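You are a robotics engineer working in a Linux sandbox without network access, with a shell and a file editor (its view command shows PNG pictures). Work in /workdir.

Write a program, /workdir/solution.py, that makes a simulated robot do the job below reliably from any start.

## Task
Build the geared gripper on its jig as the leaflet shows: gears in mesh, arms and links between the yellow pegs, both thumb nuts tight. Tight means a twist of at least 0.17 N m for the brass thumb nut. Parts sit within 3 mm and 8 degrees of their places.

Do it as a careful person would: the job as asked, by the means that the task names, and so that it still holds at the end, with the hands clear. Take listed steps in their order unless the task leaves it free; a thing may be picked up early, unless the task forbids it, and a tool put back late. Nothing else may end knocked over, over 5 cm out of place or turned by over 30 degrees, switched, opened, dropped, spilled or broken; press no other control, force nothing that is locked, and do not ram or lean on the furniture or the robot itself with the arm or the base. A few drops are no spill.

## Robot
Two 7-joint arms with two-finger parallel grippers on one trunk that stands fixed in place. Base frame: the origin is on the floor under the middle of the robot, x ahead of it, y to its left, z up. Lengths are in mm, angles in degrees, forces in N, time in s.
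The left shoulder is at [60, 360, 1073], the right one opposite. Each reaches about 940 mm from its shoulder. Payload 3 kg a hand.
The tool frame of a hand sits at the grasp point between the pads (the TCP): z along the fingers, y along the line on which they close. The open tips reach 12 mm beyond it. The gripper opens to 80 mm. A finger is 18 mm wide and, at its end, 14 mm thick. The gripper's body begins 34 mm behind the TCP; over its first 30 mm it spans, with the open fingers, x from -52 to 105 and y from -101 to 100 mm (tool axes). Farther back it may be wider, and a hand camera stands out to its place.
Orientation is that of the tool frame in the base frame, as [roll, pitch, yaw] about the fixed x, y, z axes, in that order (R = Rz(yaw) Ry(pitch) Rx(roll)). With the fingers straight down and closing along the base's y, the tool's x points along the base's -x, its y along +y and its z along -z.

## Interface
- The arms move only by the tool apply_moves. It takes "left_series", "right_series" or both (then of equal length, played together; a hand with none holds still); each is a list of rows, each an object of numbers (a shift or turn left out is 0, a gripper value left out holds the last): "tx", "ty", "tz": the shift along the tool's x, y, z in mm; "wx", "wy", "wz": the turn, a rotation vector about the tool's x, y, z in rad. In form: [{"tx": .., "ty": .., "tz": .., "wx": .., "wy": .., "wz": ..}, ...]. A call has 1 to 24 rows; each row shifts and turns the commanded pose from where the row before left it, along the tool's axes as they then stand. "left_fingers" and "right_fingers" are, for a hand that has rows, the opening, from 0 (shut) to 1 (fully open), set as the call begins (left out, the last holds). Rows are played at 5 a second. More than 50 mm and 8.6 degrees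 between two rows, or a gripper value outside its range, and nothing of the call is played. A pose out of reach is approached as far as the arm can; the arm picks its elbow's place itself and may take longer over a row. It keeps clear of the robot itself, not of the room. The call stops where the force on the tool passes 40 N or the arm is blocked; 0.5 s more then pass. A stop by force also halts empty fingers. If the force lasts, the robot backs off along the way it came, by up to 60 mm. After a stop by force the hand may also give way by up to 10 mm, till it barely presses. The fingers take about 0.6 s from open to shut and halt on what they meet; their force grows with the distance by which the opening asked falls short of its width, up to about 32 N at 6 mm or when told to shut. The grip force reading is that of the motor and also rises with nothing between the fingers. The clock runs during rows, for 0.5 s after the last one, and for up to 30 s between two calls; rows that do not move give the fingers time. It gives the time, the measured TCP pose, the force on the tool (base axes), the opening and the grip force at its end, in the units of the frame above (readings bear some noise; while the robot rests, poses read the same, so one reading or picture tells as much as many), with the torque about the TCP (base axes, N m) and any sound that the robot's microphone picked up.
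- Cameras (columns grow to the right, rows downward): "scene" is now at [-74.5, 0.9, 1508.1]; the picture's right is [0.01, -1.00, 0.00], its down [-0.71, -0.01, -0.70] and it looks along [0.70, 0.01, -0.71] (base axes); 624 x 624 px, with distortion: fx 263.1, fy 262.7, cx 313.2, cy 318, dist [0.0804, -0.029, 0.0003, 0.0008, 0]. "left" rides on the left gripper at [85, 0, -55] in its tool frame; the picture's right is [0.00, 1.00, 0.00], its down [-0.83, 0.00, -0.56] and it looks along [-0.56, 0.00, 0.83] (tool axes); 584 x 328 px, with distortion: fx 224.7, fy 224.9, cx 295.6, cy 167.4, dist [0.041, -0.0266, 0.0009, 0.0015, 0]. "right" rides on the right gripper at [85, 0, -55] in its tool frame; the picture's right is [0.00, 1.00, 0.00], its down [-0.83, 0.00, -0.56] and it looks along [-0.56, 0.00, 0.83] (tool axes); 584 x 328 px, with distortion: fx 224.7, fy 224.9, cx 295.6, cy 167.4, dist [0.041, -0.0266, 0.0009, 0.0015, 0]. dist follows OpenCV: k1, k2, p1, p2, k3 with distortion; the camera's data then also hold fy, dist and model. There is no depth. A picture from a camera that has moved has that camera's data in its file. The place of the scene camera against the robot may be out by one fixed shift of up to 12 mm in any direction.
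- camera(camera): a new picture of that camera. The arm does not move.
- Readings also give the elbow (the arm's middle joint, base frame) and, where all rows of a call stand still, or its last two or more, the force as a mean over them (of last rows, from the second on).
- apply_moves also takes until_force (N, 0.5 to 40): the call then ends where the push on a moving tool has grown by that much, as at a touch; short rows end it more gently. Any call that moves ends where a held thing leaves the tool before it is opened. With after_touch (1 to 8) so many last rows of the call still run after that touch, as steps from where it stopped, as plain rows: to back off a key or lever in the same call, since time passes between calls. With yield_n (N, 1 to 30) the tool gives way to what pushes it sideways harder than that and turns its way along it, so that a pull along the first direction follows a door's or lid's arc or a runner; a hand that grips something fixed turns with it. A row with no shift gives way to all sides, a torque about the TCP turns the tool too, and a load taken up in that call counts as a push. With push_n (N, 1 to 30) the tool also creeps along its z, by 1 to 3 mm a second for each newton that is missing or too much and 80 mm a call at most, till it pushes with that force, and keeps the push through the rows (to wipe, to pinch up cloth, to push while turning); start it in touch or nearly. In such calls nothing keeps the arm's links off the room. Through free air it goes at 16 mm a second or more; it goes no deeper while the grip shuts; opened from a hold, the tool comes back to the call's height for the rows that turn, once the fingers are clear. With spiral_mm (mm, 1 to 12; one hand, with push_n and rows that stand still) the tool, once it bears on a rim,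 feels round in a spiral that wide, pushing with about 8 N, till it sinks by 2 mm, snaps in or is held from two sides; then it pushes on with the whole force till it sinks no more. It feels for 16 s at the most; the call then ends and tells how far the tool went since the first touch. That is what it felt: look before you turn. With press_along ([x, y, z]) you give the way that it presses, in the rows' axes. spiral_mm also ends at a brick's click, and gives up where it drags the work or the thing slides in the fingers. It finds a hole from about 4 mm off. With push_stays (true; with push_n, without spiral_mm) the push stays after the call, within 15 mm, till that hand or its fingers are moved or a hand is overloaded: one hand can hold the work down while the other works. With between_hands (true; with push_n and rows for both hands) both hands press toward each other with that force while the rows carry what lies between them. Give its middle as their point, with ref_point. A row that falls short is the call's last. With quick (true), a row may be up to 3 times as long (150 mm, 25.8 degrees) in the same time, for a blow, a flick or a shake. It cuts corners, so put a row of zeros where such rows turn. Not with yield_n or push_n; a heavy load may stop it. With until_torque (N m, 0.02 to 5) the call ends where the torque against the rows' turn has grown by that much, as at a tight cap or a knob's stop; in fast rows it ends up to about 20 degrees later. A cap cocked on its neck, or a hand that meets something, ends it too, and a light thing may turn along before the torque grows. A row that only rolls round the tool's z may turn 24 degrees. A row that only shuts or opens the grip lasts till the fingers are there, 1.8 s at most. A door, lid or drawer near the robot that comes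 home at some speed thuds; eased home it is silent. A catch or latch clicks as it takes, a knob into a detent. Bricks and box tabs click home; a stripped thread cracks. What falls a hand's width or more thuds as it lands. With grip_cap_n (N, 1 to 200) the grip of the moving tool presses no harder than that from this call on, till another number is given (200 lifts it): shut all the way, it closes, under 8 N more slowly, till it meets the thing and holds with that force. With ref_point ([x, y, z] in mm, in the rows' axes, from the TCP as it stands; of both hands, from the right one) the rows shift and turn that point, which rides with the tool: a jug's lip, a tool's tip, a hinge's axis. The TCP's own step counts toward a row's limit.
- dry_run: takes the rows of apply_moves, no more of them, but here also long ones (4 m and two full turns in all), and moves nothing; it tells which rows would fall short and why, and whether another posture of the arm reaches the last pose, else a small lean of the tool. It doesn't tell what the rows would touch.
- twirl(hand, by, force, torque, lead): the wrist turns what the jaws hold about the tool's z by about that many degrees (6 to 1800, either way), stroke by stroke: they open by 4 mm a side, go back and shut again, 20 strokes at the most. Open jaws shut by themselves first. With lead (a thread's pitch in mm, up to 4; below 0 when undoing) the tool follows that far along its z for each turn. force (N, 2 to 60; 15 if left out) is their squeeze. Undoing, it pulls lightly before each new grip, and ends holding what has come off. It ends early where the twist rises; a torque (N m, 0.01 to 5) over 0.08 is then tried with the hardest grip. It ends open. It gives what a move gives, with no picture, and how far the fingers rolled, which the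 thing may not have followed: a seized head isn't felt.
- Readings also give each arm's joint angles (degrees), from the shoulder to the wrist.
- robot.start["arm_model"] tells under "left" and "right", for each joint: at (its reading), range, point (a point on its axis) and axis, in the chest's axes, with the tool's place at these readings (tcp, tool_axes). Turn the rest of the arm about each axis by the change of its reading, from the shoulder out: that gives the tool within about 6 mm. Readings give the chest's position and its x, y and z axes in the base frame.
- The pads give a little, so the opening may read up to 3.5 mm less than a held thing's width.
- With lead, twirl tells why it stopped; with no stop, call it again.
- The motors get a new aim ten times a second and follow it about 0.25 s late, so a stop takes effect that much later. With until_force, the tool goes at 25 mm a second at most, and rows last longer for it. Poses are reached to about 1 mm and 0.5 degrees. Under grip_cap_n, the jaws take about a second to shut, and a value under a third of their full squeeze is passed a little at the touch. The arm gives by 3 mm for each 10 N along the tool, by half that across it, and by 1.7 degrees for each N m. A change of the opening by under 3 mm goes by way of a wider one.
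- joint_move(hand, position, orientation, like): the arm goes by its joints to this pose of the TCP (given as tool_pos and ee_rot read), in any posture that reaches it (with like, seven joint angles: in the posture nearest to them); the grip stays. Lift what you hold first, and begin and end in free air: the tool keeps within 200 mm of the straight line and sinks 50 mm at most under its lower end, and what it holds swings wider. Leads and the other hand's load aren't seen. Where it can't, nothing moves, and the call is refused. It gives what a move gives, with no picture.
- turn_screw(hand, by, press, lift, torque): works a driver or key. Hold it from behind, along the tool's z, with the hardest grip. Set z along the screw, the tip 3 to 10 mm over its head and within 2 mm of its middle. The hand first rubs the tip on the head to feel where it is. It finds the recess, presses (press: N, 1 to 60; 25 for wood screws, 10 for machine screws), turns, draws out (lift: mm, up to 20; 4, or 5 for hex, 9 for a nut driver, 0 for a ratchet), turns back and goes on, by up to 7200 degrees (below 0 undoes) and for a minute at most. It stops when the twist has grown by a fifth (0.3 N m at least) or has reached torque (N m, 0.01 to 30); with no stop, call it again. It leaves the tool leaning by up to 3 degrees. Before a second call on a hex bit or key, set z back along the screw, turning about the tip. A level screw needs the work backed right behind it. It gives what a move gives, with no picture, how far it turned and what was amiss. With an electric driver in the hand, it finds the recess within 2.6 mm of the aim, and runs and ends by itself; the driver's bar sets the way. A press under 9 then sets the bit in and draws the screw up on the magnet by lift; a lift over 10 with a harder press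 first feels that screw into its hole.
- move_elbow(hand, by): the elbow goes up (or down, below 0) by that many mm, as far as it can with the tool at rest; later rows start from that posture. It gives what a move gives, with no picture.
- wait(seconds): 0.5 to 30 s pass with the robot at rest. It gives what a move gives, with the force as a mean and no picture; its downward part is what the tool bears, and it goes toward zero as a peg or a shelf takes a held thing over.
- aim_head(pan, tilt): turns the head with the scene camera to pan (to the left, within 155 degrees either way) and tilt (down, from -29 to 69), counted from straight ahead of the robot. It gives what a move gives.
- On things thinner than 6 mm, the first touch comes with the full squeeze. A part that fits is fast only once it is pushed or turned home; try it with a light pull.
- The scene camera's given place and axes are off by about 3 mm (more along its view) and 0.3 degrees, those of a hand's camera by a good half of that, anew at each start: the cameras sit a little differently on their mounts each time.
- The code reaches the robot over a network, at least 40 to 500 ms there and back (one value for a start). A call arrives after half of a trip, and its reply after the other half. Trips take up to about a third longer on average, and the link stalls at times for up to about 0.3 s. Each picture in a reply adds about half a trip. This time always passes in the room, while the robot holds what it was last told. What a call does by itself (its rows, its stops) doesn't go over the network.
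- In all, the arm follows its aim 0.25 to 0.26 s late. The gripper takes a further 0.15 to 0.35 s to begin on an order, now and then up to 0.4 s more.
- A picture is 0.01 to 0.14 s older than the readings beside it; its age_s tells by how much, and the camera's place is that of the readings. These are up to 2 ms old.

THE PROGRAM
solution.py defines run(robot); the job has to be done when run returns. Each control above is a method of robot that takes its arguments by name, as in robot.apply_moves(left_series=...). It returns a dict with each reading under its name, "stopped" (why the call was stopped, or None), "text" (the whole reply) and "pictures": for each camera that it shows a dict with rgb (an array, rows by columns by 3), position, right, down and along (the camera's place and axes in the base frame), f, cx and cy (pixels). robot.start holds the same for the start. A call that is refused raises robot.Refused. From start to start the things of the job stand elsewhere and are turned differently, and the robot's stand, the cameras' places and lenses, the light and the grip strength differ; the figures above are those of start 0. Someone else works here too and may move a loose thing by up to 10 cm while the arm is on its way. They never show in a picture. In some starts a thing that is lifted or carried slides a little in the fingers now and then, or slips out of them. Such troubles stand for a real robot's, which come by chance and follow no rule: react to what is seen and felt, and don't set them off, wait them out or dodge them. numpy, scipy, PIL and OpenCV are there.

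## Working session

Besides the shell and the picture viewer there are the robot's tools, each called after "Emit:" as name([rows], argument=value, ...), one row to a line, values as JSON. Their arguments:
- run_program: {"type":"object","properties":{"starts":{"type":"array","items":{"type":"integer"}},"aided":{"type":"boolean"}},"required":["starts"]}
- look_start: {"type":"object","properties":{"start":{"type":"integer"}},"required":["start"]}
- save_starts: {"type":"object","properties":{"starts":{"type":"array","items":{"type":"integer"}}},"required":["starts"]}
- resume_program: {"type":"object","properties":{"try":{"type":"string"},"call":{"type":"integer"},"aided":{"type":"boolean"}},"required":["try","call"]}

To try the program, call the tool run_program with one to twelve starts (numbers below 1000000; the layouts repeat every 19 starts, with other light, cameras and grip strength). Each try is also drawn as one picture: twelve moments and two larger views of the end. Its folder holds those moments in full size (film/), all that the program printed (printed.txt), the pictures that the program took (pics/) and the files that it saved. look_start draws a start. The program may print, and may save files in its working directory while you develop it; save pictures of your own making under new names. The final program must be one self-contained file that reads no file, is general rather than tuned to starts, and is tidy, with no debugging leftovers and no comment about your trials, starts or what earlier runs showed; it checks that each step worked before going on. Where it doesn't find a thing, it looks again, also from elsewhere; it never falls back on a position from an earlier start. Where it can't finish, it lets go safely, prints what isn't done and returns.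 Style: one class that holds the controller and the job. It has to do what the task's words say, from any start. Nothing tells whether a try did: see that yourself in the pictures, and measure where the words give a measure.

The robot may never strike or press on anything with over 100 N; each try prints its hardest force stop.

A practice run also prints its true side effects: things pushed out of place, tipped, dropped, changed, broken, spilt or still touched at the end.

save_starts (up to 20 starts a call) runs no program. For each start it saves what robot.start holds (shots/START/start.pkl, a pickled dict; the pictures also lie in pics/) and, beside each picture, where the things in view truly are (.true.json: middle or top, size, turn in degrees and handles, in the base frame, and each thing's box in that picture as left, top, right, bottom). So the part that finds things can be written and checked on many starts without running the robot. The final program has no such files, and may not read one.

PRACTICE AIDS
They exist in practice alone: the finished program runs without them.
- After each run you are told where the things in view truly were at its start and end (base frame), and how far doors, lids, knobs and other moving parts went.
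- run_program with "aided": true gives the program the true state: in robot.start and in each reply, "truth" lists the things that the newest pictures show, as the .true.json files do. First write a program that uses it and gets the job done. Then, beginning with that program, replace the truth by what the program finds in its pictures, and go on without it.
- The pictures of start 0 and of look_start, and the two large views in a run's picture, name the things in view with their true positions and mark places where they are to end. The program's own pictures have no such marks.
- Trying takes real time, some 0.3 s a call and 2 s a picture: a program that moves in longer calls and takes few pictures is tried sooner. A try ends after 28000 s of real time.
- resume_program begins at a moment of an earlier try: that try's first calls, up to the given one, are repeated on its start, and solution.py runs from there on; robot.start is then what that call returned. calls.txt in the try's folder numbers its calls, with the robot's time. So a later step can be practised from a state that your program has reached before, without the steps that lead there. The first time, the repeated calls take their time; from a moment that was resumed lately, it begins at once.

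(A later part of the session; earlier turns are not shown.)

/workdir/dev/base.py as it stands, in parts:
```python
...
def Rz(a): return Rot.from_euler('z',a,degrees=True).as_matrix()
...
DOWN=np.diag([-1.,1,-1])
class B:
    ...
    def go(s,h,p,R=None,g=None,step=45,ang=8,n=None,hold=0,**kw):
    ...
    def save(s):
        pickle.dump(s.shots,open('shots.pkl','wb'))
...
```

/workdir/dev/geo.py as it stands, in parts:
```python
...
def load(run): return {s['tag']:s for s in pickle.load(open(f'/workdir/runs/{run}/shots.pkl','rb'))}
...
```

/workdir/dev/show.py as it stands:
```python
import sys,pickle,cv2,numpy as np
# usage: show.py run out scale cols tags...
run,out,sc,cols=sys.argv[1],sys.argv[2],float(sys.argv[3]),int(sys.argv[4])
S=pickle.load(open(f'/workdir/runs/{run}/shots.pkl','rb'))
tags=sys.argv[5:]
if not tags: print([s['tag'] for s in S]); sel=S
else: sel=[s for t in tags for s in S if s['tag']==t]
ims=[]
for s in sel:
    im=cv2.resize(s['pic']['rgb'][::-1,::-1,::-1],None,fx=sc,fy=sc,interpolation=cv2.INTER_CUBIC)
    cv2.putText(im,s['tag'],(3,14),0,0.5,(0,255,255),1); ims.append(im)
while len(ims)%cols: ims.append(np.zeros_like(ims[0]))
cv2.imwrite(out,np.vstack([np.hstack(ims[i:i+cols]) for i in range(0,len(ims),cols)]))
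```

```bash
cd /workdir; cut -c1-300 runs/008_start0/printed.txt | sed -e "s/'name': 'brass thumb nut', //g; s/'size': \[25.0, 25.0, 15.0\], //g" | sed -n '30,120p'; python3 dev/show.py 008_start0 </dev/null 2>/dev/null | head -1
```

```text
left go [672.  -60.  778.8] -> [672.4 -60.1 781.3] err [ 0.4 -0.1  2.5] [ 0.   0.1 -0.1] None F [-0.8, -0.8, 3.0] w 57.6 t 32.8
    dz 7 [672.4, -60.1, 781.3] F [-0.8, -0.8, 3.0] T [0.06, 0.01, 0.0] w 57.6 31.7 []
left go [672.  -60.  778.8] -> [672.7 -59.6 779.7] err [0.7 0.4 0.9] [ 0.   0.1 -0.1] None F [0.3, -0.7, -0.2] w 67.8 t 34.9
left go [672. -60. 825.] -> [671.4 -59.9 824.8] err [-0.6  0.1 -0.2] [-0.1  0.1 -0.1] None F [-0.4, 0.4, -0.3] w 67.8 t 36.1
left go [760 170 850] -> [758.5 169.3 850.9] err [-1.5 -0.7  0.9] [-0.2  0.1 -0.2] None F [1.1, -0.7, 0.6] w 37.7 t 40.0
TRUTH [{'centre': [752.0, 198.0, 747.0], 'yaw': -175.0, 'tilt': 0, 'foot_top_z': [740.0, 755.0]}, {'centre': [789.0, 147.0, 747.0], 'yaw': 169.0, 'tilt': 0, 'foot_top_z': [740.0, 755.0]}]
left go [752. 198. 785.] -> [752.  197.9 784.9] err [ 0.  -0.1 -0.1] [-0.1  0.1 -0.1] None F [0.6, 0.8, -0.6] w 37.7 t 42.3
TRUTH [{'centre': [752.0, 198.0, 747.0], 'yaw': -175.0, 'tilt': 0, 'foot_top_z': [740.0, 755.0]}, {'centre': [789.0, 147.0, 747.0], 'yaw': 169.0, 'tilt': 0, 'foot_top_z': [740.0, 755.0]}]
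left go [752. 198. 785.] -> [752.1 197.9 785.1] err [ 0.1 -0.1  0.1] [-0.1  0.1 -0.1] None F [0.6, -0.5, 0.4] w 37.7 t 44.2
left go [752. 198. 759.] -> [753.  197.7 760.5] err [ 1.  -0.3  1.5] [ 0.   0.1 -0.1] None F [-0.3, -1.0, -0.3] w 37.7 t 48.8
     [753.0, 197.7, 760.5] F [-0.3, -1.0, -0.3] T [-0.02, -0.02, 0.0] w 37.7 0.0 []
left go [752. 198. 759.] -> [753.  197.6 760.3] err [ 1.  -0.4  1.3] [-0.1  0.1 -0.1] None F [-0.8, -0.4, 0.6] w 24.2 t 51.2
    grip [753.0, 197.6, 760.3] F [-0.8, -0.4, 0.6] T [-0.02, 0.02, -0.01] w 24.2 32.3 []
left go [752. 198. 815.] -> [752.7 197.8 816.8] err [ 0.7 -0.2  1.8] [-0.1  0.1 -0.1] None F [0.3, -0.3, 1.2] w 0.0 t 53.1
JIG {'name': 'gripper jig', 'centre': [717.0, -60.0, 762.0], 'size': [130.0, 180.0, 43.0], 'yaw': -90.0, 'tilt': 0, 'foot_top_z': [740.0, 783.0]}
left go [702.8 -60.  815. ] -> [752.7 195.5 816.9] err [ 49.9 255.5   1.9] [-0.1  0.1 -0.3] stopped in row 1 (left hand): the held thing left the tool; the commanded pose is now the measured one F [-0.4, -0.4, 0.2] w 0.0 t 54.7
   TEXT ["left joints allow a turn about the tool's z of: [250.0, -130.0]", 'stopped in row 1 (left hand): the held thing left the tool; the commanded pose is now the measured one']
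left go [702.8 -60.  807.8] -> [704.1 -59.  807.9] err [1.3 1.  0.1] [-0.   0.1  0.4] None F [-0.3, -0.3, 0.9] w 0.0 t 57.1
left go [702.8 -60.  805.8] -> [703.6 -58.  805.2] err [ 0.8  2.  -0.6] [-0.   0.1  0.4] None F [0.3, -0.5, 0.1] w 0.0 t 59.0
left go [702.8 -60.  803.8] -> [703.8 -58.  802.6] err [ 1.   2.  -1.2] [-0.   0.1  0.4] None F [-0.6, 0.2, 0.3] w 0.0 t 62.8
    dz 27 [703.8, -58.0, 802.6] F [-0.6, 0.2, 0.3] T [0.02, -0.02, 0.02] w 0.0 25.0 []
left go [702.8 -60.  802.8] -> [703.7 -57.9 801.7] err [ 0.9  2.1 -1.1] [-0.   0.1  0.4] None F [-1.2, -0.9, 0.0] w 0.0 t 64.6
    dz 26 [703.7, -57.9, 801.7] F [-1.2, -0.9, 0.0] T [-0.02, 0.01, -0.01] w 0.0 25.1 []
left go [702.8 -60.  801.8] -> [703.9 -58.1 800.6] err [ 1.1  1.9 -1.2] [-0.   0.1  0.4] None F [0.2, 0.9, 0.5] w 0.0 t 66.5
    dz 25 [703.9, -58.1, 800.6] F [0.2, 0.9, 0.5] T [-0.04, 0.03, 0.01] w 0.0 24.9 []
left go [702.8 -60.  800.8] -> [703.8 -58.1 799.9] err [ 1.   1.9 -0.9] [-0.   0.1  0.4] None F [-0.1, -0.4, 0.2] w 0.0 t 68.3
    dz 24 [703.8, -58.1, 799.9] F [-0.1, -0.4, 0.2] T [-0.01, 0.05, -0.03] w 0.0 25.4 []
left go [702.8 -60.  799.8] -> [703.8 -58.1 799.9] err [1.  1.9 0.1] [-0.   0.1  0.4] None F [0.9, 0.6, -0.1] w 0.0 t 70.3
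    dz 23 [703.8, -58.1, 799.9] F [0.9, 0.6, -0.1] T [0.03, 0.03, 0.01] w 0.0 25.2 []
left go [702.8 -60.  798.8] -> [703.9 -58.2 798.9] err [1.1 1.8 0.1] [-0.   0.1  0.4] None F [-0.8, -0.1, 0.6] w 0.0 t 72.2
    dz 22 [703.9, -58.2, 798.9] F [-0.8, -0.1, 0.6] T [0.02, 0.02, -0.01] w 0.0 24.4 []
left go [702.8 -60.  797.8] -> [703.8 -58.3 797.9] err [1.  1.7 0.1] [-0.   0.1  0.4] None F [0.2, -0.3, 0.1] w 0.0 t 74.0
    dz 21 [703.8, -58.3, 797.9] F [0.2, -0.3, 0.1] T [0.0, 0.02, -0.01] w 0.0 24.7 []
left go [702.8 -60.  796.8] -> [703.8 -58.3 797. ] err [1.  1.7 0.2] [-0.   0.1  0.4] None F [-0.4, 0.4, 0.9] w 0.0 t 76.0
    dz 20 [703.8, -58.3, 797.0] F [-0.4, 0.4, 0.9] T [0.04, 0.01, -0.02] w 0.0 24.3 []
TRUTH [{'centre': [752.0, 198.0, 747.0], 'yaw': -161.0, 'tilt': 0, 'foot_top_z': [740.0, 755.0]}, {'centre': [789.0, 147.0, 747.0], 'yaw': 169.0, 'tilt': 0, 'foot_top_z': [740.0, 755.0]}]
    twirl t=79.3 [180.0, -0.1, -179.6] [30.7, 61.2, 3.7, 63.2, -3.9, 55.7, 35.0] [703.8, -58.3, 797.0] F [0.5, -0.5, 0.1] T [0.0, 0.03, 0.03] w 0.0 25.6 ['fingers rolled: 0.0', 'strokes: 0', 'stopped: the jaws are shut, and hold nothing']
TRUTH [{'centre': [752.0, 198.0, 747.0], 'yaw': -161.0, 'tilt': 0, 'foot_top_z': [740.0, 755.0]}, {'centre': [789.0, 147.0, 747.0], 'yaw': 169.0, 'tilt': 0, 'foot_top_z': [740.0, 755.0]}]
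left go [703.8 -58.3 837. ] -> [704.3 -56.5 836.8] err [ 0.5  1.8 -0.2] [ 0.1  0.  -0. ] None F [0.2, 0.4, 0.2] w 0.0 t 81.4
left go [760 170 850] -> [760.8 168.7 850.9] err [ 0.8 -1.3  0.9] [-0.1 -0.1 -0.3] None F [-0.2, 0.2, 0.9] w 38.0 t 85.3
TRUTH [{'centre': [752.0, 198.0, 747.0], 'yaw': -161.0, 'tilt': 0, 'foot_top_z': [740.0, 755.0]}, {'centre': [789.0, 147.0, 747.0], 'yaw': 169.0, 'tilt': 0, 'foot_top_z': [740.0, 755.0]}]
left go [752. 198. 785.] -> [752.9 198.2 784.9] err [ 0.9  0.2 -0.1] [ 0.1 -0.1 -0.2] None F [0.1, -1.0, -0.2] w 38.0 t 87.4
TRUTH [{'centre': [752.0, 198.0, 747.0], 'yaw': -161.0, 'tilt': 0, 'foot_top_z': [740.0, 755.0]}, {'centre': [789.0, 147.0, 747.0], 'yaw': 169.0, 'tilt': 0, 'foot_top_z': [740.0, 755.0]}]
left go [752. 198. 785.] -> [752.9 198.1 785.1] err [0.9 0.1 0.1] [ 0.1 -0.1 -0.2] None F [-0.2, 0.7, 1.1] w 38.0 t 89.4
left go [752. 198. 759.] -> [753.9 198.  760. ] err [1.9 0.  1. ] [ 0.1 -0.1 -0.2] None F [-0.1, 0.4, 0.0] w 38.0 t 94.0
     [753.9, 198.0, 760.0] F [-0.1, 0.4, 0.0] T [-0.02, -0.01, -0.01] w 38.0 0.1 []
left go [752. 198. 759.] -> [753.9 198.  759.9] err [1.9 0.  0.9] [ 0.1 -0.1 -0.2] None F [-0.5, 0.3, -0.3] w 23.9 t 96.4
    grip [753.9, 198.0, 759.9] F [-0.5, 0.3, -0.3] T [-0.01, 0.01, -0.05] w 23.9 32.2 []
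left go [752. 198. 815.] -> [753.7 198.8 815.2] err [1.7 0.8 0.2] [ 0.1 -0.1 -0.2] None F [-0.5, -0.5, -0.4] w 23.9 t 98.3
JIG {'name': 'gripper jig', 'centre': [717.0, -60.0, 762.0], 'size': [130.0, 180.0, 43.0], 'yaw': -90.0, 'tilt': 0, 'foot_top_z': [740.0, 783.0]}
left go [649.2 -46.  815. ] -> [649.5 -44.6 815.7] err [0.3 1.4 0.7] [ 0.2 -0.1 -0.1] None F [0.6, 0.6, -1.0] w 23.9 t 100.8
left go [649.2 -46.  807.8] -> [649.1 -45.1 808.1] err [-0.1  0.9  0.3] [ 0.1 -0.1 -0.2] None F [0.6, 0.1, 0.4] w 23.9 t 102.3
left go [649.2 -46.  805.8] -> [649.4 -45.2 805.9] err [0.2 0.8 0.1] [ 0.1 -0.1 -0.2] None F [0.1, -0.2, 0.2] w 23.9 t 104.2
left go [649.2 -46.  803.8] -> [649.8 -45.7 803.8] err [0.6 0.3 0. ] [ 0.1 -0.1 -0.2] None F [-0.4, 0.0, 0.1] w 23.9 t 107.9
    dz 27 [649.8, -45.7, 803.8] F [-0.4, 0.0, 0.1] T [-0.02, 0.01, 0.01] w 23.9 32.0 []
left go [649.2 -46.  802.8] -> [649.8 -45.7 802.9] err [0.6 0.3 0.1] [ 0.1 -0.1 -0.2] None F [-0.4, 1.2, 0.0] w 23.9 t 109.7
    dz 26 [649.8, -45.7, 802.9] F [-0.4, 1.2, 0.0] T [-0.01, -0.01, -0.02] w 23.9 31.6 []
left go [649.2 -46.  801.8] -> [650.3 -45.7 801.8] err [1.1 0.3 0. ] [ 0.1 -0.1 -0.2] None F [1.2, -0.1, -0.9] w 23.8 t 111.6
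    dz 25 [650.3, -45.7, 801.8] F [1.2, -0.1, -0.9] T [-0.01, 0.01, 0.0] w 23.8 31.7 []
left go [649.2 -46.  800.8] -> [650.3 -45.7 801.7] err [1.1 0.3 0.9] [ 0.1 -0.1 -0.2] None F [1.6, -1.7, 0.3] w 23.8 t 113.4
    dz 24 [650.3, -45.7, 801.7] F [1.6, -1.7, 0.3] T [-0.01, -0.02, -0.01] w 23.8 31.7 []
left go [649.2 -46.  799.8] -> [650.3 -45.7 800.2] err [1.1 0.3 0.4] [-0.  -0.1 -0.2] None F [3.1, -0.7, -0.1] w 23.8 t 115.2
    dz 23 [650.3, -45.7, 800.2] F [3.1, -0.7, -0.1] T [-0.07, -0.03, -0.01] w 23.8 32.2 []
left go [649.2 -46.  798.8] -> [650.3 -45.8 800.3] err [1.1 0.2 1.5] [-0.1 -0.1 -0.1] None F [2.8, -0.1, 1.1] w 23.8 t 117.1
    dz 22 [650.3, -45.8, 800.3] F [2.8, -0.1, 1.1] T [-0.07, 0.04, -0.05] w 23.8 32.4 []
left go [649.2 -46.  797.8] -> [650.3 -45.8 800.2] err [1.1 0.2 2.4] [-0.1 -0.1 -0.1] None F [2.1, 0.4, 2.8] w 23.8 t 118.9
    dz 21 [650.3, -45.8, 800.2] F [2.1, 0.4, 2.8] T [-0.07, 0.0, 0.03] w 23.8 32.5 []
left go [649.2 -46.  796.8] -> [650.4 -45.8 800.2] err [1.2 0.2 3.4] [-0.  -0.1 -0.2] None F [-1.7, 1.8, 5.0] w 23.8 t 120.8
   TEXT ["left joints allow a turn about the tool's z of: [270.0, -100.0]"]
    dz 20 [650.4, -45.8, 800.2] F [-1.7, 1.8, 5.0] T [-0.07, 0.02, 0.04] w 23.8 32.2 []
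TRUTH [{'centre': [649.0, -46.0, 788.0], 'yaw': -163.0, 'tilt': 0, 'foot_top_z': [780.0, 795.0]}, {'centre': [789.0, 147.0, 747.0], 'yaw': 169.0, 'tilt': 0, 'foot_top_z': [740.0, 755.0]}]
    twirl t=164.8 [-179.9, -0.2, -0.6] [10.3, 55.4, 31.3, 83.2, -33.8, 50.7, -128.3] [648.4, -45.7, 798.1] F [0.1, 0.6, 0.3] T [0.0, 0.01, -0.01] w 37.9 0.0 ['fingers rolled: 720.0', 'strokes: 5']
TRUTH [{'centre': [649.0, -46.0, 786.0], 'yaw': -165.0, 'tilt': 0, 'foot_top_z': [778.0, 793.0]}, {'centre': [789.0, 147.0, 747.0], 'yaw': 169.0, 'tilt': 0, 'foot_top_z': [740.0, 755.0]}]
    twirl t=218.6 [-179.9, -0.5, -0.7] [11.0, 55.1, 30.2, 83.6, -33.0, 49.9, -128.7] [647.5, -46.0, 796.6] F [0.0, 0.0, -0.7] T [0.02, -0.02, 0.01] w 37.9 0.0 ['fingers rolled: 720.0', 'strokes: 5']
TRUTH [{'centre': [648.0, -46.0, 784.0], 'yaw': -165.0, 'tilt': 0, 'foot_top_z': [776.0, 791.0]}, {'centre': [789.0, 147.0, 747.0], 'yaw': 169.0, 'tilt': 0, 'foot_top_z': [740.0, 755.0]}]
    twirl t=271.9 [179.9, -0.4, -1.0] [11.0, 55.3, 30.1, 83.5, -32.9, 49.7, -129.1] [648.1, -46.2, 794.3] F [1.1, -0.3, 1.0] T [0.03, -0.01, 0.01] w 37.9 0.1 ['fingers rolled: 720.0', 'strokes: 5']
TRUTH [{'centre': [648.0, -46.0, 782.0], 'yaw': -166.0, 'tilt': 0, 'foot_top_z': [774.0, 789.0]}, {'centre': [789.0, 147.0, 747.0], 'yaw': 169.0, 'tilt': 0, 'foot_top_z': [740.0, 755.0]}]
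    twirl t=332.5 [179.9, -0.7, -0.9] [11.1, 54.9, 29.9, 83.9, -32.8, 49.4, -129.0] [648.1, -46.1, 796.6] F [-0.6, 0.6, -0.5] T [-0.02, 0.0, 0.01] w 38.0 0.0 ['fingers rolled: 720.0', 'strokes: 5']
TRUTH [{'centre': [648.0, -46.0, 782.0], 'yaw': -176.0, 'tilt': 0, 'foot_top_z': [774.0, 789.0]}, {'centre': [789.0, 147.0, 747.0], 'yaw': 169.0, 'tilt': 0, 'foot_top_z': [740.0, 755.0]}]
    twirl t=374.9 [179.6, -0.7, 44.3] [16.8, 52.5, 22.4, 84.4, -25.1, 47.5, -87.4] [647.6, -46.0, 796.3] F [0.5, 0.6, -0.3] T [-0.02, 0.01, 0.01] w 38.4 0.0 ['fingers rolled: 311.0', 'strokes: 4', 'stopped: the twist at the wrist rose to the torque asked for']
TRUTH [{'centre': [648.0, -46.0, 782.0], 'yaw': -180.0, 'tilt': 0, 'foot_top_z': [774.0, 789.0]}, {'centre': [789.0, 147.0, 747.0], 'yaw': 169.0, 'tilt': 0, 'foot_top_z': [740.0, 755.0]}]
left go [647.6 -46.  836.3] -> [648.2 -45.8 836.8] err [0.6 0.2 0.5] [-0.   0.   0.1] None F [0.7, 0.3, -1.0] w 38.4 t 377.0
```

```bash
cd /workdir; ls runs/008_start0/pics | head -8; cat runs/008_start0/pics/$(ls runs/008_start0/pics | grep json | sed -n 5p); python3 - <<'EOF'
import cv2,numpy as np
ims=[]
for i in range(19):
    a=cv2.imread(f'shots/{i}/pics/000_left.png')[::-1,::-1]; a=cv2.resize(a,None,fx=.66,fy=.66,interpolation=cv2.INTER_AREA); cv2.putText(a,str(i),(3,14),0,.5,(0,255,255),1); ims.append(a)
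ims.append(np.zeros_like(ims[0]))
cv2.imwrite('pics/a.png',np.vstack([np.hstack(ims[i:i+4]) for i in range(0,20,4)]))
EOF
```

```text
000_left.json
000_left.png
000_right.json
000_right.png
000_scene.json
000_scene.png
003_left.json
003_left.png
{"position": [676.9, 62.6, 870.8], "right": [-0.0337, 0.9995, -0.0004], "down": [0.8274, 0.0282, 0.561], "along": [0.5607, 0.0186, -0.8278], "f": 224.7, "cx": 295.6, "cy": 167.4, "fy": 224.9, "dist": [0.041, -0.0266, 0.0009, 0.0015, 0], "model": "radial", "age_s": 0.022}
```

View /workdir/pics/a.png

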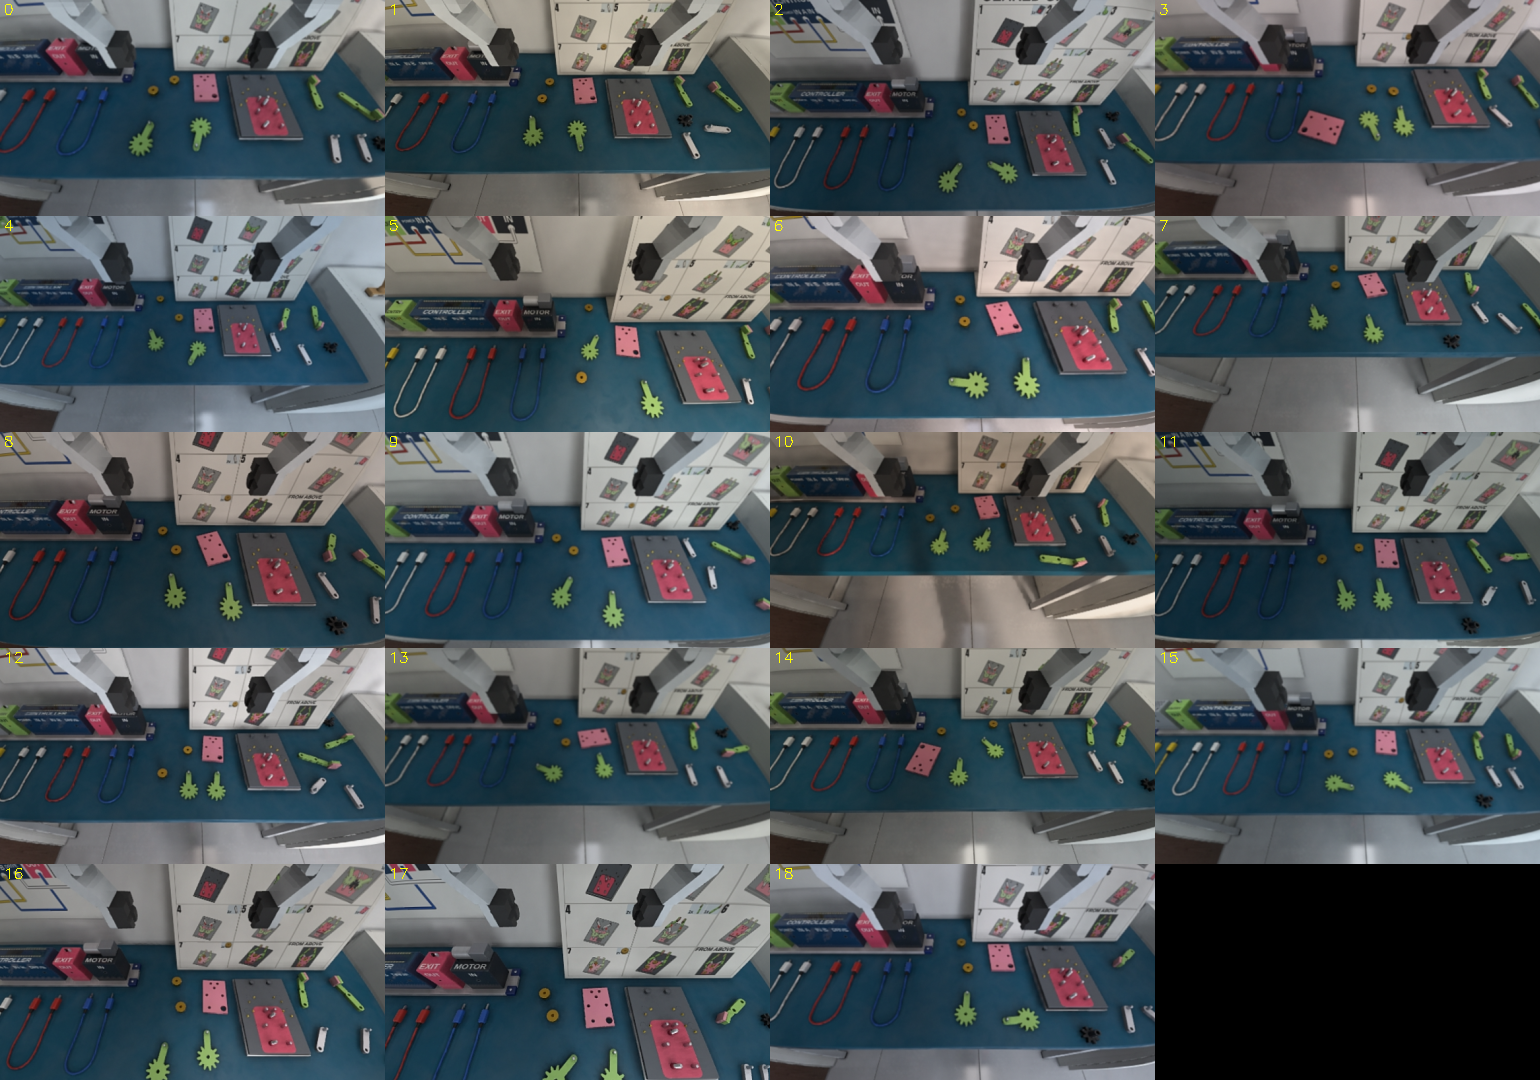

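```bash
cd /workdir; cat dev/base.py | sed -e '/print(h,.go./d' > solution.py; cat >> solution.py <<'EOF'
def d2(a): return np.array([np.cos(np.radians(a)),np.sin(np.radians(a))])
SH={'left':np.array([60,360.]),'right':np.array([60,-360.])}
def run(robot):
    b=B(robot); T0=740
    def snap(h,tag):
        r=robot.camera(camera=h); p=r['pictures'][h]
        b.shots.append(dict(tag=tag,hand=h,pic=p,truth=r['truth'],read={k:v for k,v in b.last.items() if k not in('pictures','truth')})); return r['truth']
    def clamp(h,p):
        d=np.array(p)-SH[h]; return SH[h]+d*min(1,785/np.linalg.norm(d))
    j=[t for t in robot.start['truth']+snap('left','first') if t['name']=='gripper jig']
    if not j:
        b.go('left',[560,60,950]); j=[t for t in snap('left','first2') if t['name']=='gripper jig']
    J=np.array(j[0]['centre'][:2]); O=J-[35,0]
    b.go('right',[420,-470,1000])
    for h,s in (('left',1),('right',-1)):
        az=np.degrees(np.arctan2(*(O-SH[h])[::-1])); seen={}
        for k,(dy,z,back) in enumerate([(0,170,30),(-55,110,10),(0,80,0),(55,110,10)]):
            a=az+dy; p=clamp(h,O-back*d2(a)); b.go(h,[*p,T0+z],Rz(a)@DOWN,hold=2); snap(h,f'{h}_cal{k}')
        P=[(-90,110,170),(20,130,170),(20,270,170),(-90,270,170)]+([(-40,-0+470,280)] if s<0 else [(-40,420,220)])
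        for k,(x,y,z) in enumerate(P):
            p=clamp(h,J+[x,s*y]); b.go(h,[*p,T0+z],Rz(0 if k<4 else -s*30)@DOWN,hold=2)
            for t in snap(h,f'{h}_sur{k}'):
                if t['name'] in ('gear arm','straight link','left jaw','right jaw','drive pinion','cover plate','brass thumb nut') and s*(t['centre'][1]-J[1])>0: seen[(t['name'],*t['centre'])]=t
        b.go(h,[*clamp(h,J+[-60,s*200]),T0+170],DOWN)
        for k,t in enumerate(seen.values()):
            c=np.array(t['centre'][:2]); c[0]=min(c[0],J[0]+40); c[1]=np.clip(c[1],J[1]-230,J[1]+260)
            b.go(h,[*clamp(h,c),T0+70],Rz([0,20,-20][k%3]*(c[0]<J[0]))@DOWN,g=[1,.33,.5][k%3],hold=3); snap(h,f'{h}_part{k}')
        b.go(h,b.cmd[h][0]+[-30,0,120],g=1); b.go(h,[420,s*470,1000],DOWN)
    b.shots.append(dict(tag='start',start=robot.start))
    b.save()
EOF
```

```text
(no output)
```

Emit:
run_program(starts=[2,4,5,6,9,10,13,17], aided=true)

```text
start 2: the program ran to its end; ended at 94 s after 66 calls; force stops 0; side effects: none; picture: runs/009_start2/film.png
truly, at the start (base frame, mm): gear arm middle [589.0, 175.0, 750.0], turned 64.0 degrees; straight link middle [671.0, -126.0, 750.0], turned -179.0 degrees; left jaw middle [724.0, -65.0, 751.0], turned -91.0 degrees; gear arm middle [575.0, 298.0, 750.0], turned -37.0 degrees; straight link middle [584.0, -84.0, 750.0], turned 1.0 degrees; right jaw middle [639.0, -194.0, 751.0], turned -73.0 degrees; drive pinion middle [741.0, -185.0, 753.0], turned 110.0 degrees; cover plate middle [701.0, 171.0, 744.0], turned -89.0 degrees; brass thumb nut middle [707.0, 240.0, 747.0], turned 179.0 degrees; brass thumb nut middle [752.0, 275.0, 747.0], turned 177.0 degrees; ink pad middle [600.0, -400.0, 808.0], turned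 -90.0 degrees; rubber stamp middle [760.0, -390.0, 839.0], turned -90.0 degrees; blue plug middle [692.0, 419.0, 746.0], turned -90.0 degrees; blue lead middle [603.0, 445.0, 743.0]; blue plug middle [692.0, 471.0, 746.0], turned -90.0 degrees; gripper leaflet middle [838.0, 40.0, 889.0], turned -90.0 degrees
truly, at the end (base frame, mm): gear arm middle [589.0, 175.0, 750.0], turned 64.0 degrees; straight link middle [611.0, -144.0, 750.0], turned -172.0 degrees; left jaw middle [724.0, -65.0, 751.0], turned -91.0 degrees; gear arm middle [575.0, 298.0, 750.0], turned -37.0 degrees; straight link middle [584.0, -84.0, 750.0], turned 1.0 degrees; right jaw middle [639.0, -194.0, 751.0], turned -73.0 degrees; drive pinion middle [741.0, -185.0, 753.0], turned 110.0 degrees; cover plate middle [701.0, 171.0, 744.0], turned -89.0 degrees; brass thumb nut middle [707.0, 240.0, 747.0], turned 179.0 degrees; brass thumb nut middle [752.0, 275.0, 747.0], turned 177.0 degrees; ink pad middle [600.0, -400.0, 808.0], turned -90.0 degrees; test card middle [580.0, -570.0, 800.0], turned -85.0 degrees; blue lead middle [603.0, 445.0, 743.0]; red lead middle [604.0, 575.0, 743.0]; blue plug middle [692.0, 471.0, 746.0], turned -90.0 degrees; blue plug middle [692.0, 419.0, 746.0], turned -90.0 degrees
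   TEXT ["left joints allow a turn about the tool's z of: [170.0, -160.0]"]
   TEXT ["left joints allow a turn about the tool's z of: [230.0, -110.0]"]
   TEXT ["left joints allow a turn about the tool's z of: [250.0, -120.0]"]
   TEXT ["right joints allow a turn about the tool's z of: [150.0, -240.0]"]
   TEXT ["right joints allow a turn about the tool's z of: [90.0, -290.0]"]
   TEXT ["right joints allow a turn about the tool's z of: [140.0, -250.0]"]
   TEXT ["right joints allow a turn about the tool's z of: [130.0, -250.0]"]

start 4: the program ran to its end; ended at 89 s after 64 calls; force stops 0; side effects: none; picture: runs/009_start4/film.png
truly, at the start (base frame, mm): gear arm middle [687.0, 232.0, 750.0], turned 151.0 degrees; straight link middle [721.0, 0.0, 750.0], turned 4.0 degrees; left jaw middle [804.0, -57.0, 751.0], turned 79.0 degrees; gear arm middle [730.0, 354.0, 750.0], turned 27.0 degrees; straight link middle [683.0, -69.0, 750.0], turned 5.0 degrees; right jaw middle [809.0, -158.0, 751.0], turned 52.0 degrees; drive pinion middle [703.0, -152.0, 753.0], turned -170.0 degrees; cover plate middle [801.0, 204.0, 744.0], turned -88.0 degrees; brass thumb nut middle [805.0, 284.0, 747.0], turned -137.0 degrees; brass thumb nut middle [887.0, 354.0, 747.0], turned -162.0 degrees; ink pad middle [700.0, -350.0, 808.0], turned -90.0 degrees; gripper jig middle [767.0, 90.0, 762.0], turned -90.0 degrees; gripper leaflet middle [938.0, 90.0, 889.0], turned -90.0 degrees; rubber stamp middle [860.0, -340.0, 839.0], turned -90.0 degrees; blue lead middle [703.0, 495.0, 743.0]; blue plug middle [792.0, 469.0, 746.0], turned -90.0 degrees
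truly, at the end (base frame, mm): gear arm middle [695.0, 301.0, 750.0], turned 144.0 degrees; straight link middle [721.0, 0.0, 750.0], turned 4.0 degrees; left jaw middle [804.0, -57.0, 751.0], turned 79.0 degrees; gear arm middle [730.0, 354.0, 750.0], turned 27.0 degrees; straight link middle [683.0, -69.0, 750.0], turned 5.0 degrees; right jaw middle [809.0, -158.0, 751.0], turned 52.0 degrees; drive pinion middle [703.0, -152.0, 753.0], turned -170.0 degrees; cover plate middle [801.0, 204.0, 744.0], turned -88.0 degrees; brass thumb nut middle [805.0, 284.0, 747.0], turned -137.0 degrees; brass thumb nut middle [887.0, 354.0, 747.0], turned -162.0 degrees; test card middle [680.0, -520.0, 800.0], turned -85.0 degrees; ink pad middle [700.0, -350.0, 808.0], turned -90.0 degrees; blue lead middle [703.0, 495.0, 743.0]; red lead middle [704.0, 625.0, 743.0]

start 5: the program ran to its end; ended at 75 s after 66 calls; force stops 0; side effects: none; picture: runs/009_start5/film.png
truly, at the start (base frame, mm): gear arm middle [588.0, 123.0, 750.0], turned 8.0 degrees; straight link middle [599.0, -107.0, 750.0], turned -16.0 degrees; left jaw middle [722.0, -181.0, 751.0], turned -87.0 degrees; gear arm middle [708.0, 241.0, 750.0], turned -27.0 degrees; straight link middle [576.0, -178.0, 750.0], turned 6.0 degrees; right jaw middle [722.0, -287.0, 751.0], turned -98.0 degrees; drive pinion middle [637.0, -264.0, 753.0], turned 57.0 degrees; cover plate middle [728.0, 144.0, 744.0], turned -97.0 degrees; brass thumb nut middle [629.0, 270.0, 747.0], turned 95.0 degrees; brass thumb nut middle [839.0, 243.0, 747.0], turned -106.0 degrees; blue plug middle [692.0, 369.0, 746.0], turned -90.0 degrees; blue lead middle [603.0, 395.0, 743.0]; blue plug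 middle [692.0, 421.0, 746.0], turned -90.0 degrees; ink pad middle [600.0, -450.0, 808.0], turned -90.0 degrees; red plug middle [690.0, 499.0, 746.0], turned -90.0 degrees; red lead middle [604.0, 525.0, 743.0]
truly, at the end (base frame, mm): gear arm middle [588.0, 123.0, 750.0], turned 8.0 degrees; straight link middle [599.0, -107.0, 750.0], turned -16.0 degrees; left jaw middle [722.0, -181.0, 751.0], turned -87.0 degrees; gear arm middle [708.0, 241.0, 750.0], turned -27.0 degrees; straight link middle [576.0, -178.0, 750.0], turned 6.0 degrees; right jaw middle [722.0, -287.0, 751.0], turned -98.0 degrees; drive pinion middle [637.0, -264.0, 753.0], turned 57.0 degrees; cover plate middle [728.0, 144.0, 744.0], turned -97.0 degrees; brass thumb nut middle [629.0, 270.0, 747.0], turned 95.0 degrees; brass thumb nut middle [839.0, 243.0, 747.0], turned -106.0 degrees; ink pad middle [600.0, -450.0, 808.0], turned -90.0 degrees; test card middle [580.0, -620.0, 800.0], turned -85.0 degrees; red lead middle [604.0, 525.0, 743.0]; blue lead middle [603.0, 395.0, 743.0]; red plug middle [690.0, 499.0, 746.0], turned -90.0 degrees; blue plug middle [692.0, 421.0, 746.0], turned -90.0 degrees
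   TEXT ["left joints allow a turn about the tool's z of: [240.0, -180.0]"]

start 6: the program ran to its end; ended at 87 s after 64 calls; force stops 0; side effects: none; picture: runs/009_start6/film.png
truly, at the start (base frame, mm): gear arm middle [573.0, 119.0, 750.0], turned -12.0 degrees; straight link middle [599.0, -137.0, 750.0], turned 0.0 degrees; left jaw middle [715.0, -129.0, 751.0], turned -96.0 degrees; gear arm middle [560.0, 229.0, 750.0], turned 83.0 degrees; straight link middle [619.0, -232.0, 750.0], turned 14.0 degrees; right jaw middle [719.0, -235.0, 751.0], turned 57.0 degrees; drive pinion middle [553.0, -199.0, 753.0], turned 29.0 degrees; cover plate middle [713.0, 141.0, 744.0], turned -78.0 degrees; brass thumb nut middle [695.0, 234.0, 747.0], turned 90.0 degrees; brass thumb nut middle [765.0, 245.0, 747.0], turned 152.0 degrees; blue lead middle [603.0, 395.0, 743.0]; blue plug middle [692.0, 369.0, 746.0], turned -90.0 degrees; ink pad middle [600.0, -450.0, 808.0], turned -90.0 degrees; blue plug middle [692.0, 421.0, 746.0], turned -90.0 degrees; rubber stamp middle [760.0, -440.0, 839.0], turned -90.0 degrees; gripper jig middle [667.0, -10.0, 762.0], turned -90.0 degrees
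truly, at the end (base frame, mm): gear arm middle [573.0, 119.0, 750.0], turned -12.0 degrees; straight link middle [599.0, -137.0, 750.0], turned 0.0 degrees; left jaw middle [715.0, -129.0, 751.0], turned -96.0 degrees; gear arm middle [560.0, 229.0, 750.0], turned 83.0 degrees; straight link middle [619.0, -232.0, 750.0], turned 14.0 degrees; right jaw middle [719.0, -235.0, 751.0], turned 57.0 degrees; drive pinion middle [553.0, -199.0, 753.0], turned 29.0 degrees; cover plate middle [713.0, 141.0, 744.0], turned -78.0 degrees; brass thumb nut middle [695.0, 234.0, 747.0], turned 90.0 degrees; brass thumb nut middle [765.0, 245.0, 747.0], turned 152.0 degrees; ink pad middle [600.0, -450.0, 808.0], turned -90.0 degrees; test card middle [580.0, -620.0, 800.0], turned -85.0 degrees; red lead middle [604.0, 525.0, 743.0]; blue lead middle [603.0, 395.0, 743.0]; red plug middle [690.0, 499.0, 746.0], turned -90.0 degrees; blue plug middle [692.0, 421.0, 746.0], turned -90.0 degrees
   TEXT ["left joints allow a turn about the tool's z of: [270.0, -130.0]"]
   TEXT ["left joints allow a turn about the tool's z of: [280.0, -130.0]"]
   TEXT ["left joints allow a turn about the tool's z of: [240.0, -180.0]"]

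start 9: the program ran to its end; ended at 73 s after 64 calls; force stops 0; side effects: none; picture: runs/009_start9/film.png
truly, at the start (base frame, mm): gear arm middle [565.0, 184.0, 750.0], turned -4.0 degrees; straight link middle [721.0, -49.0, 750.0], turned 3.0 degrees; left jaw middle [706.0, -157.0, 751.0], turned 160.0 degrees; gear arm middle [601.0, 294.0, 750.0], turned -25.0 degrees; straight link middle [636.0, -70.0, 750.0], turned -17.0 degrees; right jaw middle [557.0, -196.0, 751.0], turned -39.0 degrees; drive pinion middle [800.0, -221.0, 753.0], turned -157.0 degrees; cover plate middle [710.0, 157.0, 744.0], turned -84.0 degrees; brass thumb nut middle [707.0, 272.0, 747.0], turned 100.0 degrees; brass thumb nut middle [749.0, 322.0, 747.0], turned -158.0 degrees; ink pad middle [600.0, -400.0, 808.0], turned -90.0 degrees; blue plug middle [692.0, 419.0, 746.0], turned -90.0 degrees; blue lead middle [603.0, 445.0, 743.0]; rubber stamp middle [760.0, -390.0, 839.0], turned -90.0 degrees; gripper jig middle [667.0, 40.0, 762.0], turned -90.0 degrees; blue plug middle [692.0, 471.0, 746.0], turned -90.0 degrees
truly, at the end (base frame, mm): gear arm middle [565.0, 184.0, 750.0], turned -4.0 degrees; straight link middle [721.0, -49.0, 750.0], turned 3.0 degrees; left jaw middle [706.0, -157.0, 751.0], turned 160.0 degrees; gear arm middle [601.0, 294.0, 750.0], turned -25.0 degrees; straight link middle [636.0, -70.0, 750.0], turned -17.0 degrees; right jaw middle [557.0, -196.0, 751.0], turned -39.0 degrees; drive pinion middle [800.0, -221.0, 753.0], turned -157.0 degrees; cover plate middle [710.0, 157.0, 744.0], turned -84.0 degrees; brass thumb nut middle [707.0, 272.0, 747.0], turned 100.0 degrees; brass thumb nut middle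 [749.0, 322.0, 747.0], turned -158.0 degrees; ink pad middle [600.0, -400.0, 808.0], turned -90.0 degrees; test card middle [580.0, -570.0, 800.0], turned -85.0 degrees; blue lead middle [603.0, 445.0, 743.0]; red lead middle [604.0, 575.0, 743.0]; blue plug middle [692.0, 471.0, 746.0], turned -90.0 degrees; blue plug middle [692.0, 419.0, 746.0], turned -90.0 degrees
   TEXT ["right joints allow a turn about the tool's z of: [150.0, -240.0]"]
   TEXT ["right joints allow a turn about the tool's z of: [90.0, -290.0]"]
   TEXT ["right joints allow a turn about the tool's z of: [140.0, -250.0]"]
   TEXT ["right joints allow a turn about the tool's z of: [160.0, -170.0]"]
   TEXT ["right joints allow a turn about the tool's z of: [130.0, -250.0]"]

start 10: the program ran to its end; ended at 73 s after 64 calls; force stops 0; side effects: none; picture: runs/009_start10/film.png
truly, at the start (base frame, mm): gear arm middle [644.0, 81.0, 750.0], turned -27.0 degrees; straight link middle [696.0, -180.0, 750.0], turned 0.0 degrees; left jaw middle [584.0, -97.0, 751.0], turned -170.0 degrees; gear arm middle [638.0, 194.0, 750.0], turned -10.0 degrees; straight link middle [626.0, -230.0, 750.0], turned 174.0 degrees; right jaw middle [737.0, -283.0, 751.0], turned -130.0 degrees; drive pinion middle [645.0, -308.0, 753.0], turned -59.0 degrees; cover plate middle [768.0, 63.0, 744.0], turned -81.0 degrees; brass thumb nut middle [752.0, 159.0, 747.0], turned -178.0 degrees; brass thumb nut middle [714.0, 230.0, 747.0], turned 147.0 degrees; ink pad middle [650.0, -500.0, 808.0], turned -90.0 degrees; blue lead middle [653.0, 345.0, 743.0]; rubber stamp middle [810.0, -490.0, 839.0], turned -90.0 degrees; gripper jig middle [717.0, -60.0, 762.0], turned -90.0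 degrees; blue plug middle [742.0, 319.0, 746.0], turned -90.0 degrees; blue plug middle [742.0, 371.0, 746.0], turned -90.0 degrees
truly, at the end (base frame, mm): gear arm middle [644.0, 81.0, 750.0], turned -27.0 degrees; straight link middle [696.0, -180.0, 750.0], turned 0.0 degrees; left jaw middle [584.0, -97.0, 751.0], turned -170.0 degrees; gear arm middle [638.0, 194.0, 750.0], turned -10.0 degrees; straight link middle [626.0, -230.0, 750.0], turned 174.0 degrees; right jaw middle [737.0, -283.0, 751.0], turned -130.0 degrees; drive pinion middle [645.0, -308.0, 753.0], turned -59.0 degrees; cover plate middle [768.0, 63.0, 744.0], turned -81.0 degrees; brass thumb nut middle [752.0, 159.0, 747.0], turned -178.0 degrees; brass thumb nut middle [714.0, 230.0, 747.0], turned 147.0 degrees; ink pad middle [650.0, -500.0, 808.0], turned -90.0 degrees; red lead middle [654.0, 475.0, 743.0]; test card middle [630.0, -670.0, 800.0], turned -85.0 degrees; blue lead middle [653.0, 345.0, 743.0]; red plug middle [740.0, 449.0, 746.0], turned -90.0 degrees; red plug middle [740.0, 501.0, 746.0], turned -90.0 degrees

start 13: the program ran to its end; ended at 77 s after 64 calls; force stops 0; side effects: none; picture: runs/009_start13/film.png
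truly, at the start (base frame, mm): gear arm middle [653.0, 62.0, 750.0], turned 11.0 degrees; straight link middle [626.0, -158.0, 750.0], turned -7.0 degrees; left jaw middle [751.0, -219.0, 751.0], turned -89.0 degrees; gear arm middle [636.0, 203.0, 750.0], turned 65.0 degrees; straight link middle [621.0, -237.0, 750.0], turned 174.0 degrees; right jaw middle [701.0, -318.0, 751.0], turned -6.0 degrees; drive pinion middle [767.0, -316.0, 753.0], turned -173.0 degrees; cover plate middle [750.0, 78.0, 744.0], turned 10.0 degrees; brass thumb nut middle [727.0, 162.0, 747.0], turned -168.0 degrees; brass thumb nut middle [812.0, 191.0, 747.0], turned 149.0 degrees; ink pad middle [650.0, -500.0, 808.0], turned -90.0 degrees; blue lead middle [653.0, 345.0, 743.0]; gripper jig middle [717.0, -60.0, 762.0], turned -90.0 degrees; blue plug middle [742.0, 319.0, 746.0], turned -90.0 degrees; rubber stamp middle [810.0, -490.0, 839.0], turned -90.0 degrees; blue plug middle [742.0, 371.0, 746.0], turned -90.0 degrees
truly, at the end (base frame, mm): gear arm middle [653.0, 62.0, 750.0], turned 11.0 degrees; straight link middle [634.0, -206.0, 750.0], turned -41.0 degrees; left jaw middle [751.0, -219.0, 751.0], turned -89.0 degrees; gear arm middle [636.0, 203.0, 750.0], turned 65.0 degrees; straight link middle [621.0, -237.0, 750.0], turned 174.0 degrees; right jaw middle [701.0, -318.0, 751.0], turned -6.0 degrees; drive pinion middle [767.0, -316.0, 753.0], turned -173.0 degrees; cover plate middle [750.0, 78.0, 744.0], turned 10.0 degrees; brass thumb nut middle [727.0, 162.0, 747.0], turned -168.0 degrees; brass thumb nut middle [812.0, 191.0, 747.0], turned 149.0 degrees; ink pad middle [650.0, -500.0, 808.0], turned -90.0 degrees; red lead middle [654.0, 475.0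, 743.0]; test card middle [630.0, -670.0, 800.0], turned -85.0 degrees; blue lead middle [653.0, 345.0, 743.0]; red plug middle [740.0, 449.0, 746.0], turned -90.0 degrees; red plug middle [740.0, 501.0, 746.0], turned -90.0 degrees
   TEXT ["left joints allow a turn about the tool's z of: [210.0, -180.0]"]
   TEXT ["left joints allow a turn about the tool's z of: [260.0, -130.0]"]
   TEXT ["left joints allow a turn about the tool's z of: [250.0, -110.0]"]
   TEXT ["left joints allow a turn about the tool's z of: [240.0, -180.0]"]
   TEXT ["right joints allow a turn about the tool's z of: [130.0, -250.0]"]
   TEXT ["right joints allow a turn about the tool's z of: [140.0, -240.0]"]
   TEXT ["right joints allow a turn about the tool's z of: [140.0, -250.0]"]

start 17: the program ran to its end; ended at 98 s after 64 calls; force stops 0; side effects: none; picture: runs/009_start17/film.png
truly, at the start (base frame, mm): gear arm middle [590.0, 56.0, 750.0], turned -9.0 degrees; straight link middle [570.0, -185.0, 750.0], turned -18.0 degrees; left jaw middle [700.0, -220.0, 751.0], turned 50.0 degrees; gear arm middle [589.0, 147.0, 750.0], turned -43.0 degrees; straight link middle [564.0, -229.0, 750.0], turned -5.0 degrees; right jaw middle [573.0, -312.0, 751.0], turned 144.0 degrees; drive pinion middle [676.0, -298.0, 753.0], turned 100.0 degrees; cover plate middle [711.0, 74.0, 744.0], turned -87.0 degrees; brass thumb nut middle [688.0, 171.0, 747.0], turned -170.0 degrees; brass thumb nut middle [739.0, 194.0, 747.0], turned -38.0 degrees; ink pad middle [600.0, -500.0, 808.0], turned -90.0 degrees; gripper leaflet middle [838.0, -60.0, 889.0], turned -90.0 degrees; gripper jig middle [667.0, -60.0, 762.0], turned -90.0 degrees; blue plug middle [692.0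, 319.0, 746.0], turned -90.0 degrees; rubber stamp middle [760.0, -490.0, 839.0], turned -90.0 degrees; blue lead middle [603.0, 345.0, 743.0]
truly, at the end (base frame, mm): gear arm middle [590.0, 56.0, 750.0], turned -9.0 degrees; straight link middle [570.0, -185.0, 750.0], turned -18.0 degrees; left jaw middle [700.0, -220.0, 751.0], turned 50.0 degrees; gear arm middle [589.0, 147.0, 750.0], turned -43.0 degrees; straight link middle [564.0, -229.0, 750.0], turned -5.0 degrees; right jaw middle [573.0, -312.0, 751.0], turned 144.0 degrees; drive pinion middle [676.0, -298.0, 753.0], turned 100.0 degrees; cover plate middle [711.0, 74.0, 744.0], turned -87.0 degrees; brass thumb nut middle [688.0, 171.0, 747.0], turned -170.0 degrees; brass thumb nut middle [739.0, 194.0, 747.0], turned -38.0 degrees; ink pad middle [600.0, -500.0, 808.0], turned -90.0 degrees; red lead middle [604.0, 475.0, 743.0]; test card middle [580.0, -670.0, 800.0], turned -85.0 degrees; blue lead middle [603.0, 345.0, 743.0]; red plug middle [690.0, 449.0, 746.0], turned -90.0 degrees; red plug middle [690.0, 501.0, 746.0], turned -90.0 degrees
   TEXT ["left joints allow a turn about the tool's z of: [270.0, -120.0]"]
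   TEXT ["left joints allow a turn about the tool's z of: [290.0, -110.0]"]
   TEXT ["left joints allow a turn about the tool's z of: [250.0, -130.0]"]
   TEXT ["left joints allow a turn about the tool's z of: [240.0, -180.0]"]
```

```bash
cd /workdir; python3 - <<'EOF'
import pickle,cv2,numpy as np
S=pickle.load(open('runs/009_start5/shots.pkl','rb'))[:-1]
ims=[]
for s in S[1:]:
    im=cv2.resize(s['pic']['rgb'][::-1,::-1,::-1],None,fx=.66,fy=.66,interpolation=cv2.INTER_AREA); cv2.putText(im,s['tag'],(3,14),0,0.5,(0,255,255),1); ims.append(im)
while len(ims)%4: ims.append(np.zeros_like(ims[0]))
cv2.imwrite('pics/a.png',np.vstack([np.hstack(ims[i:i+4]) for i in range(0,len(ims),4)]))
EOF
```

```text
(no output)
```

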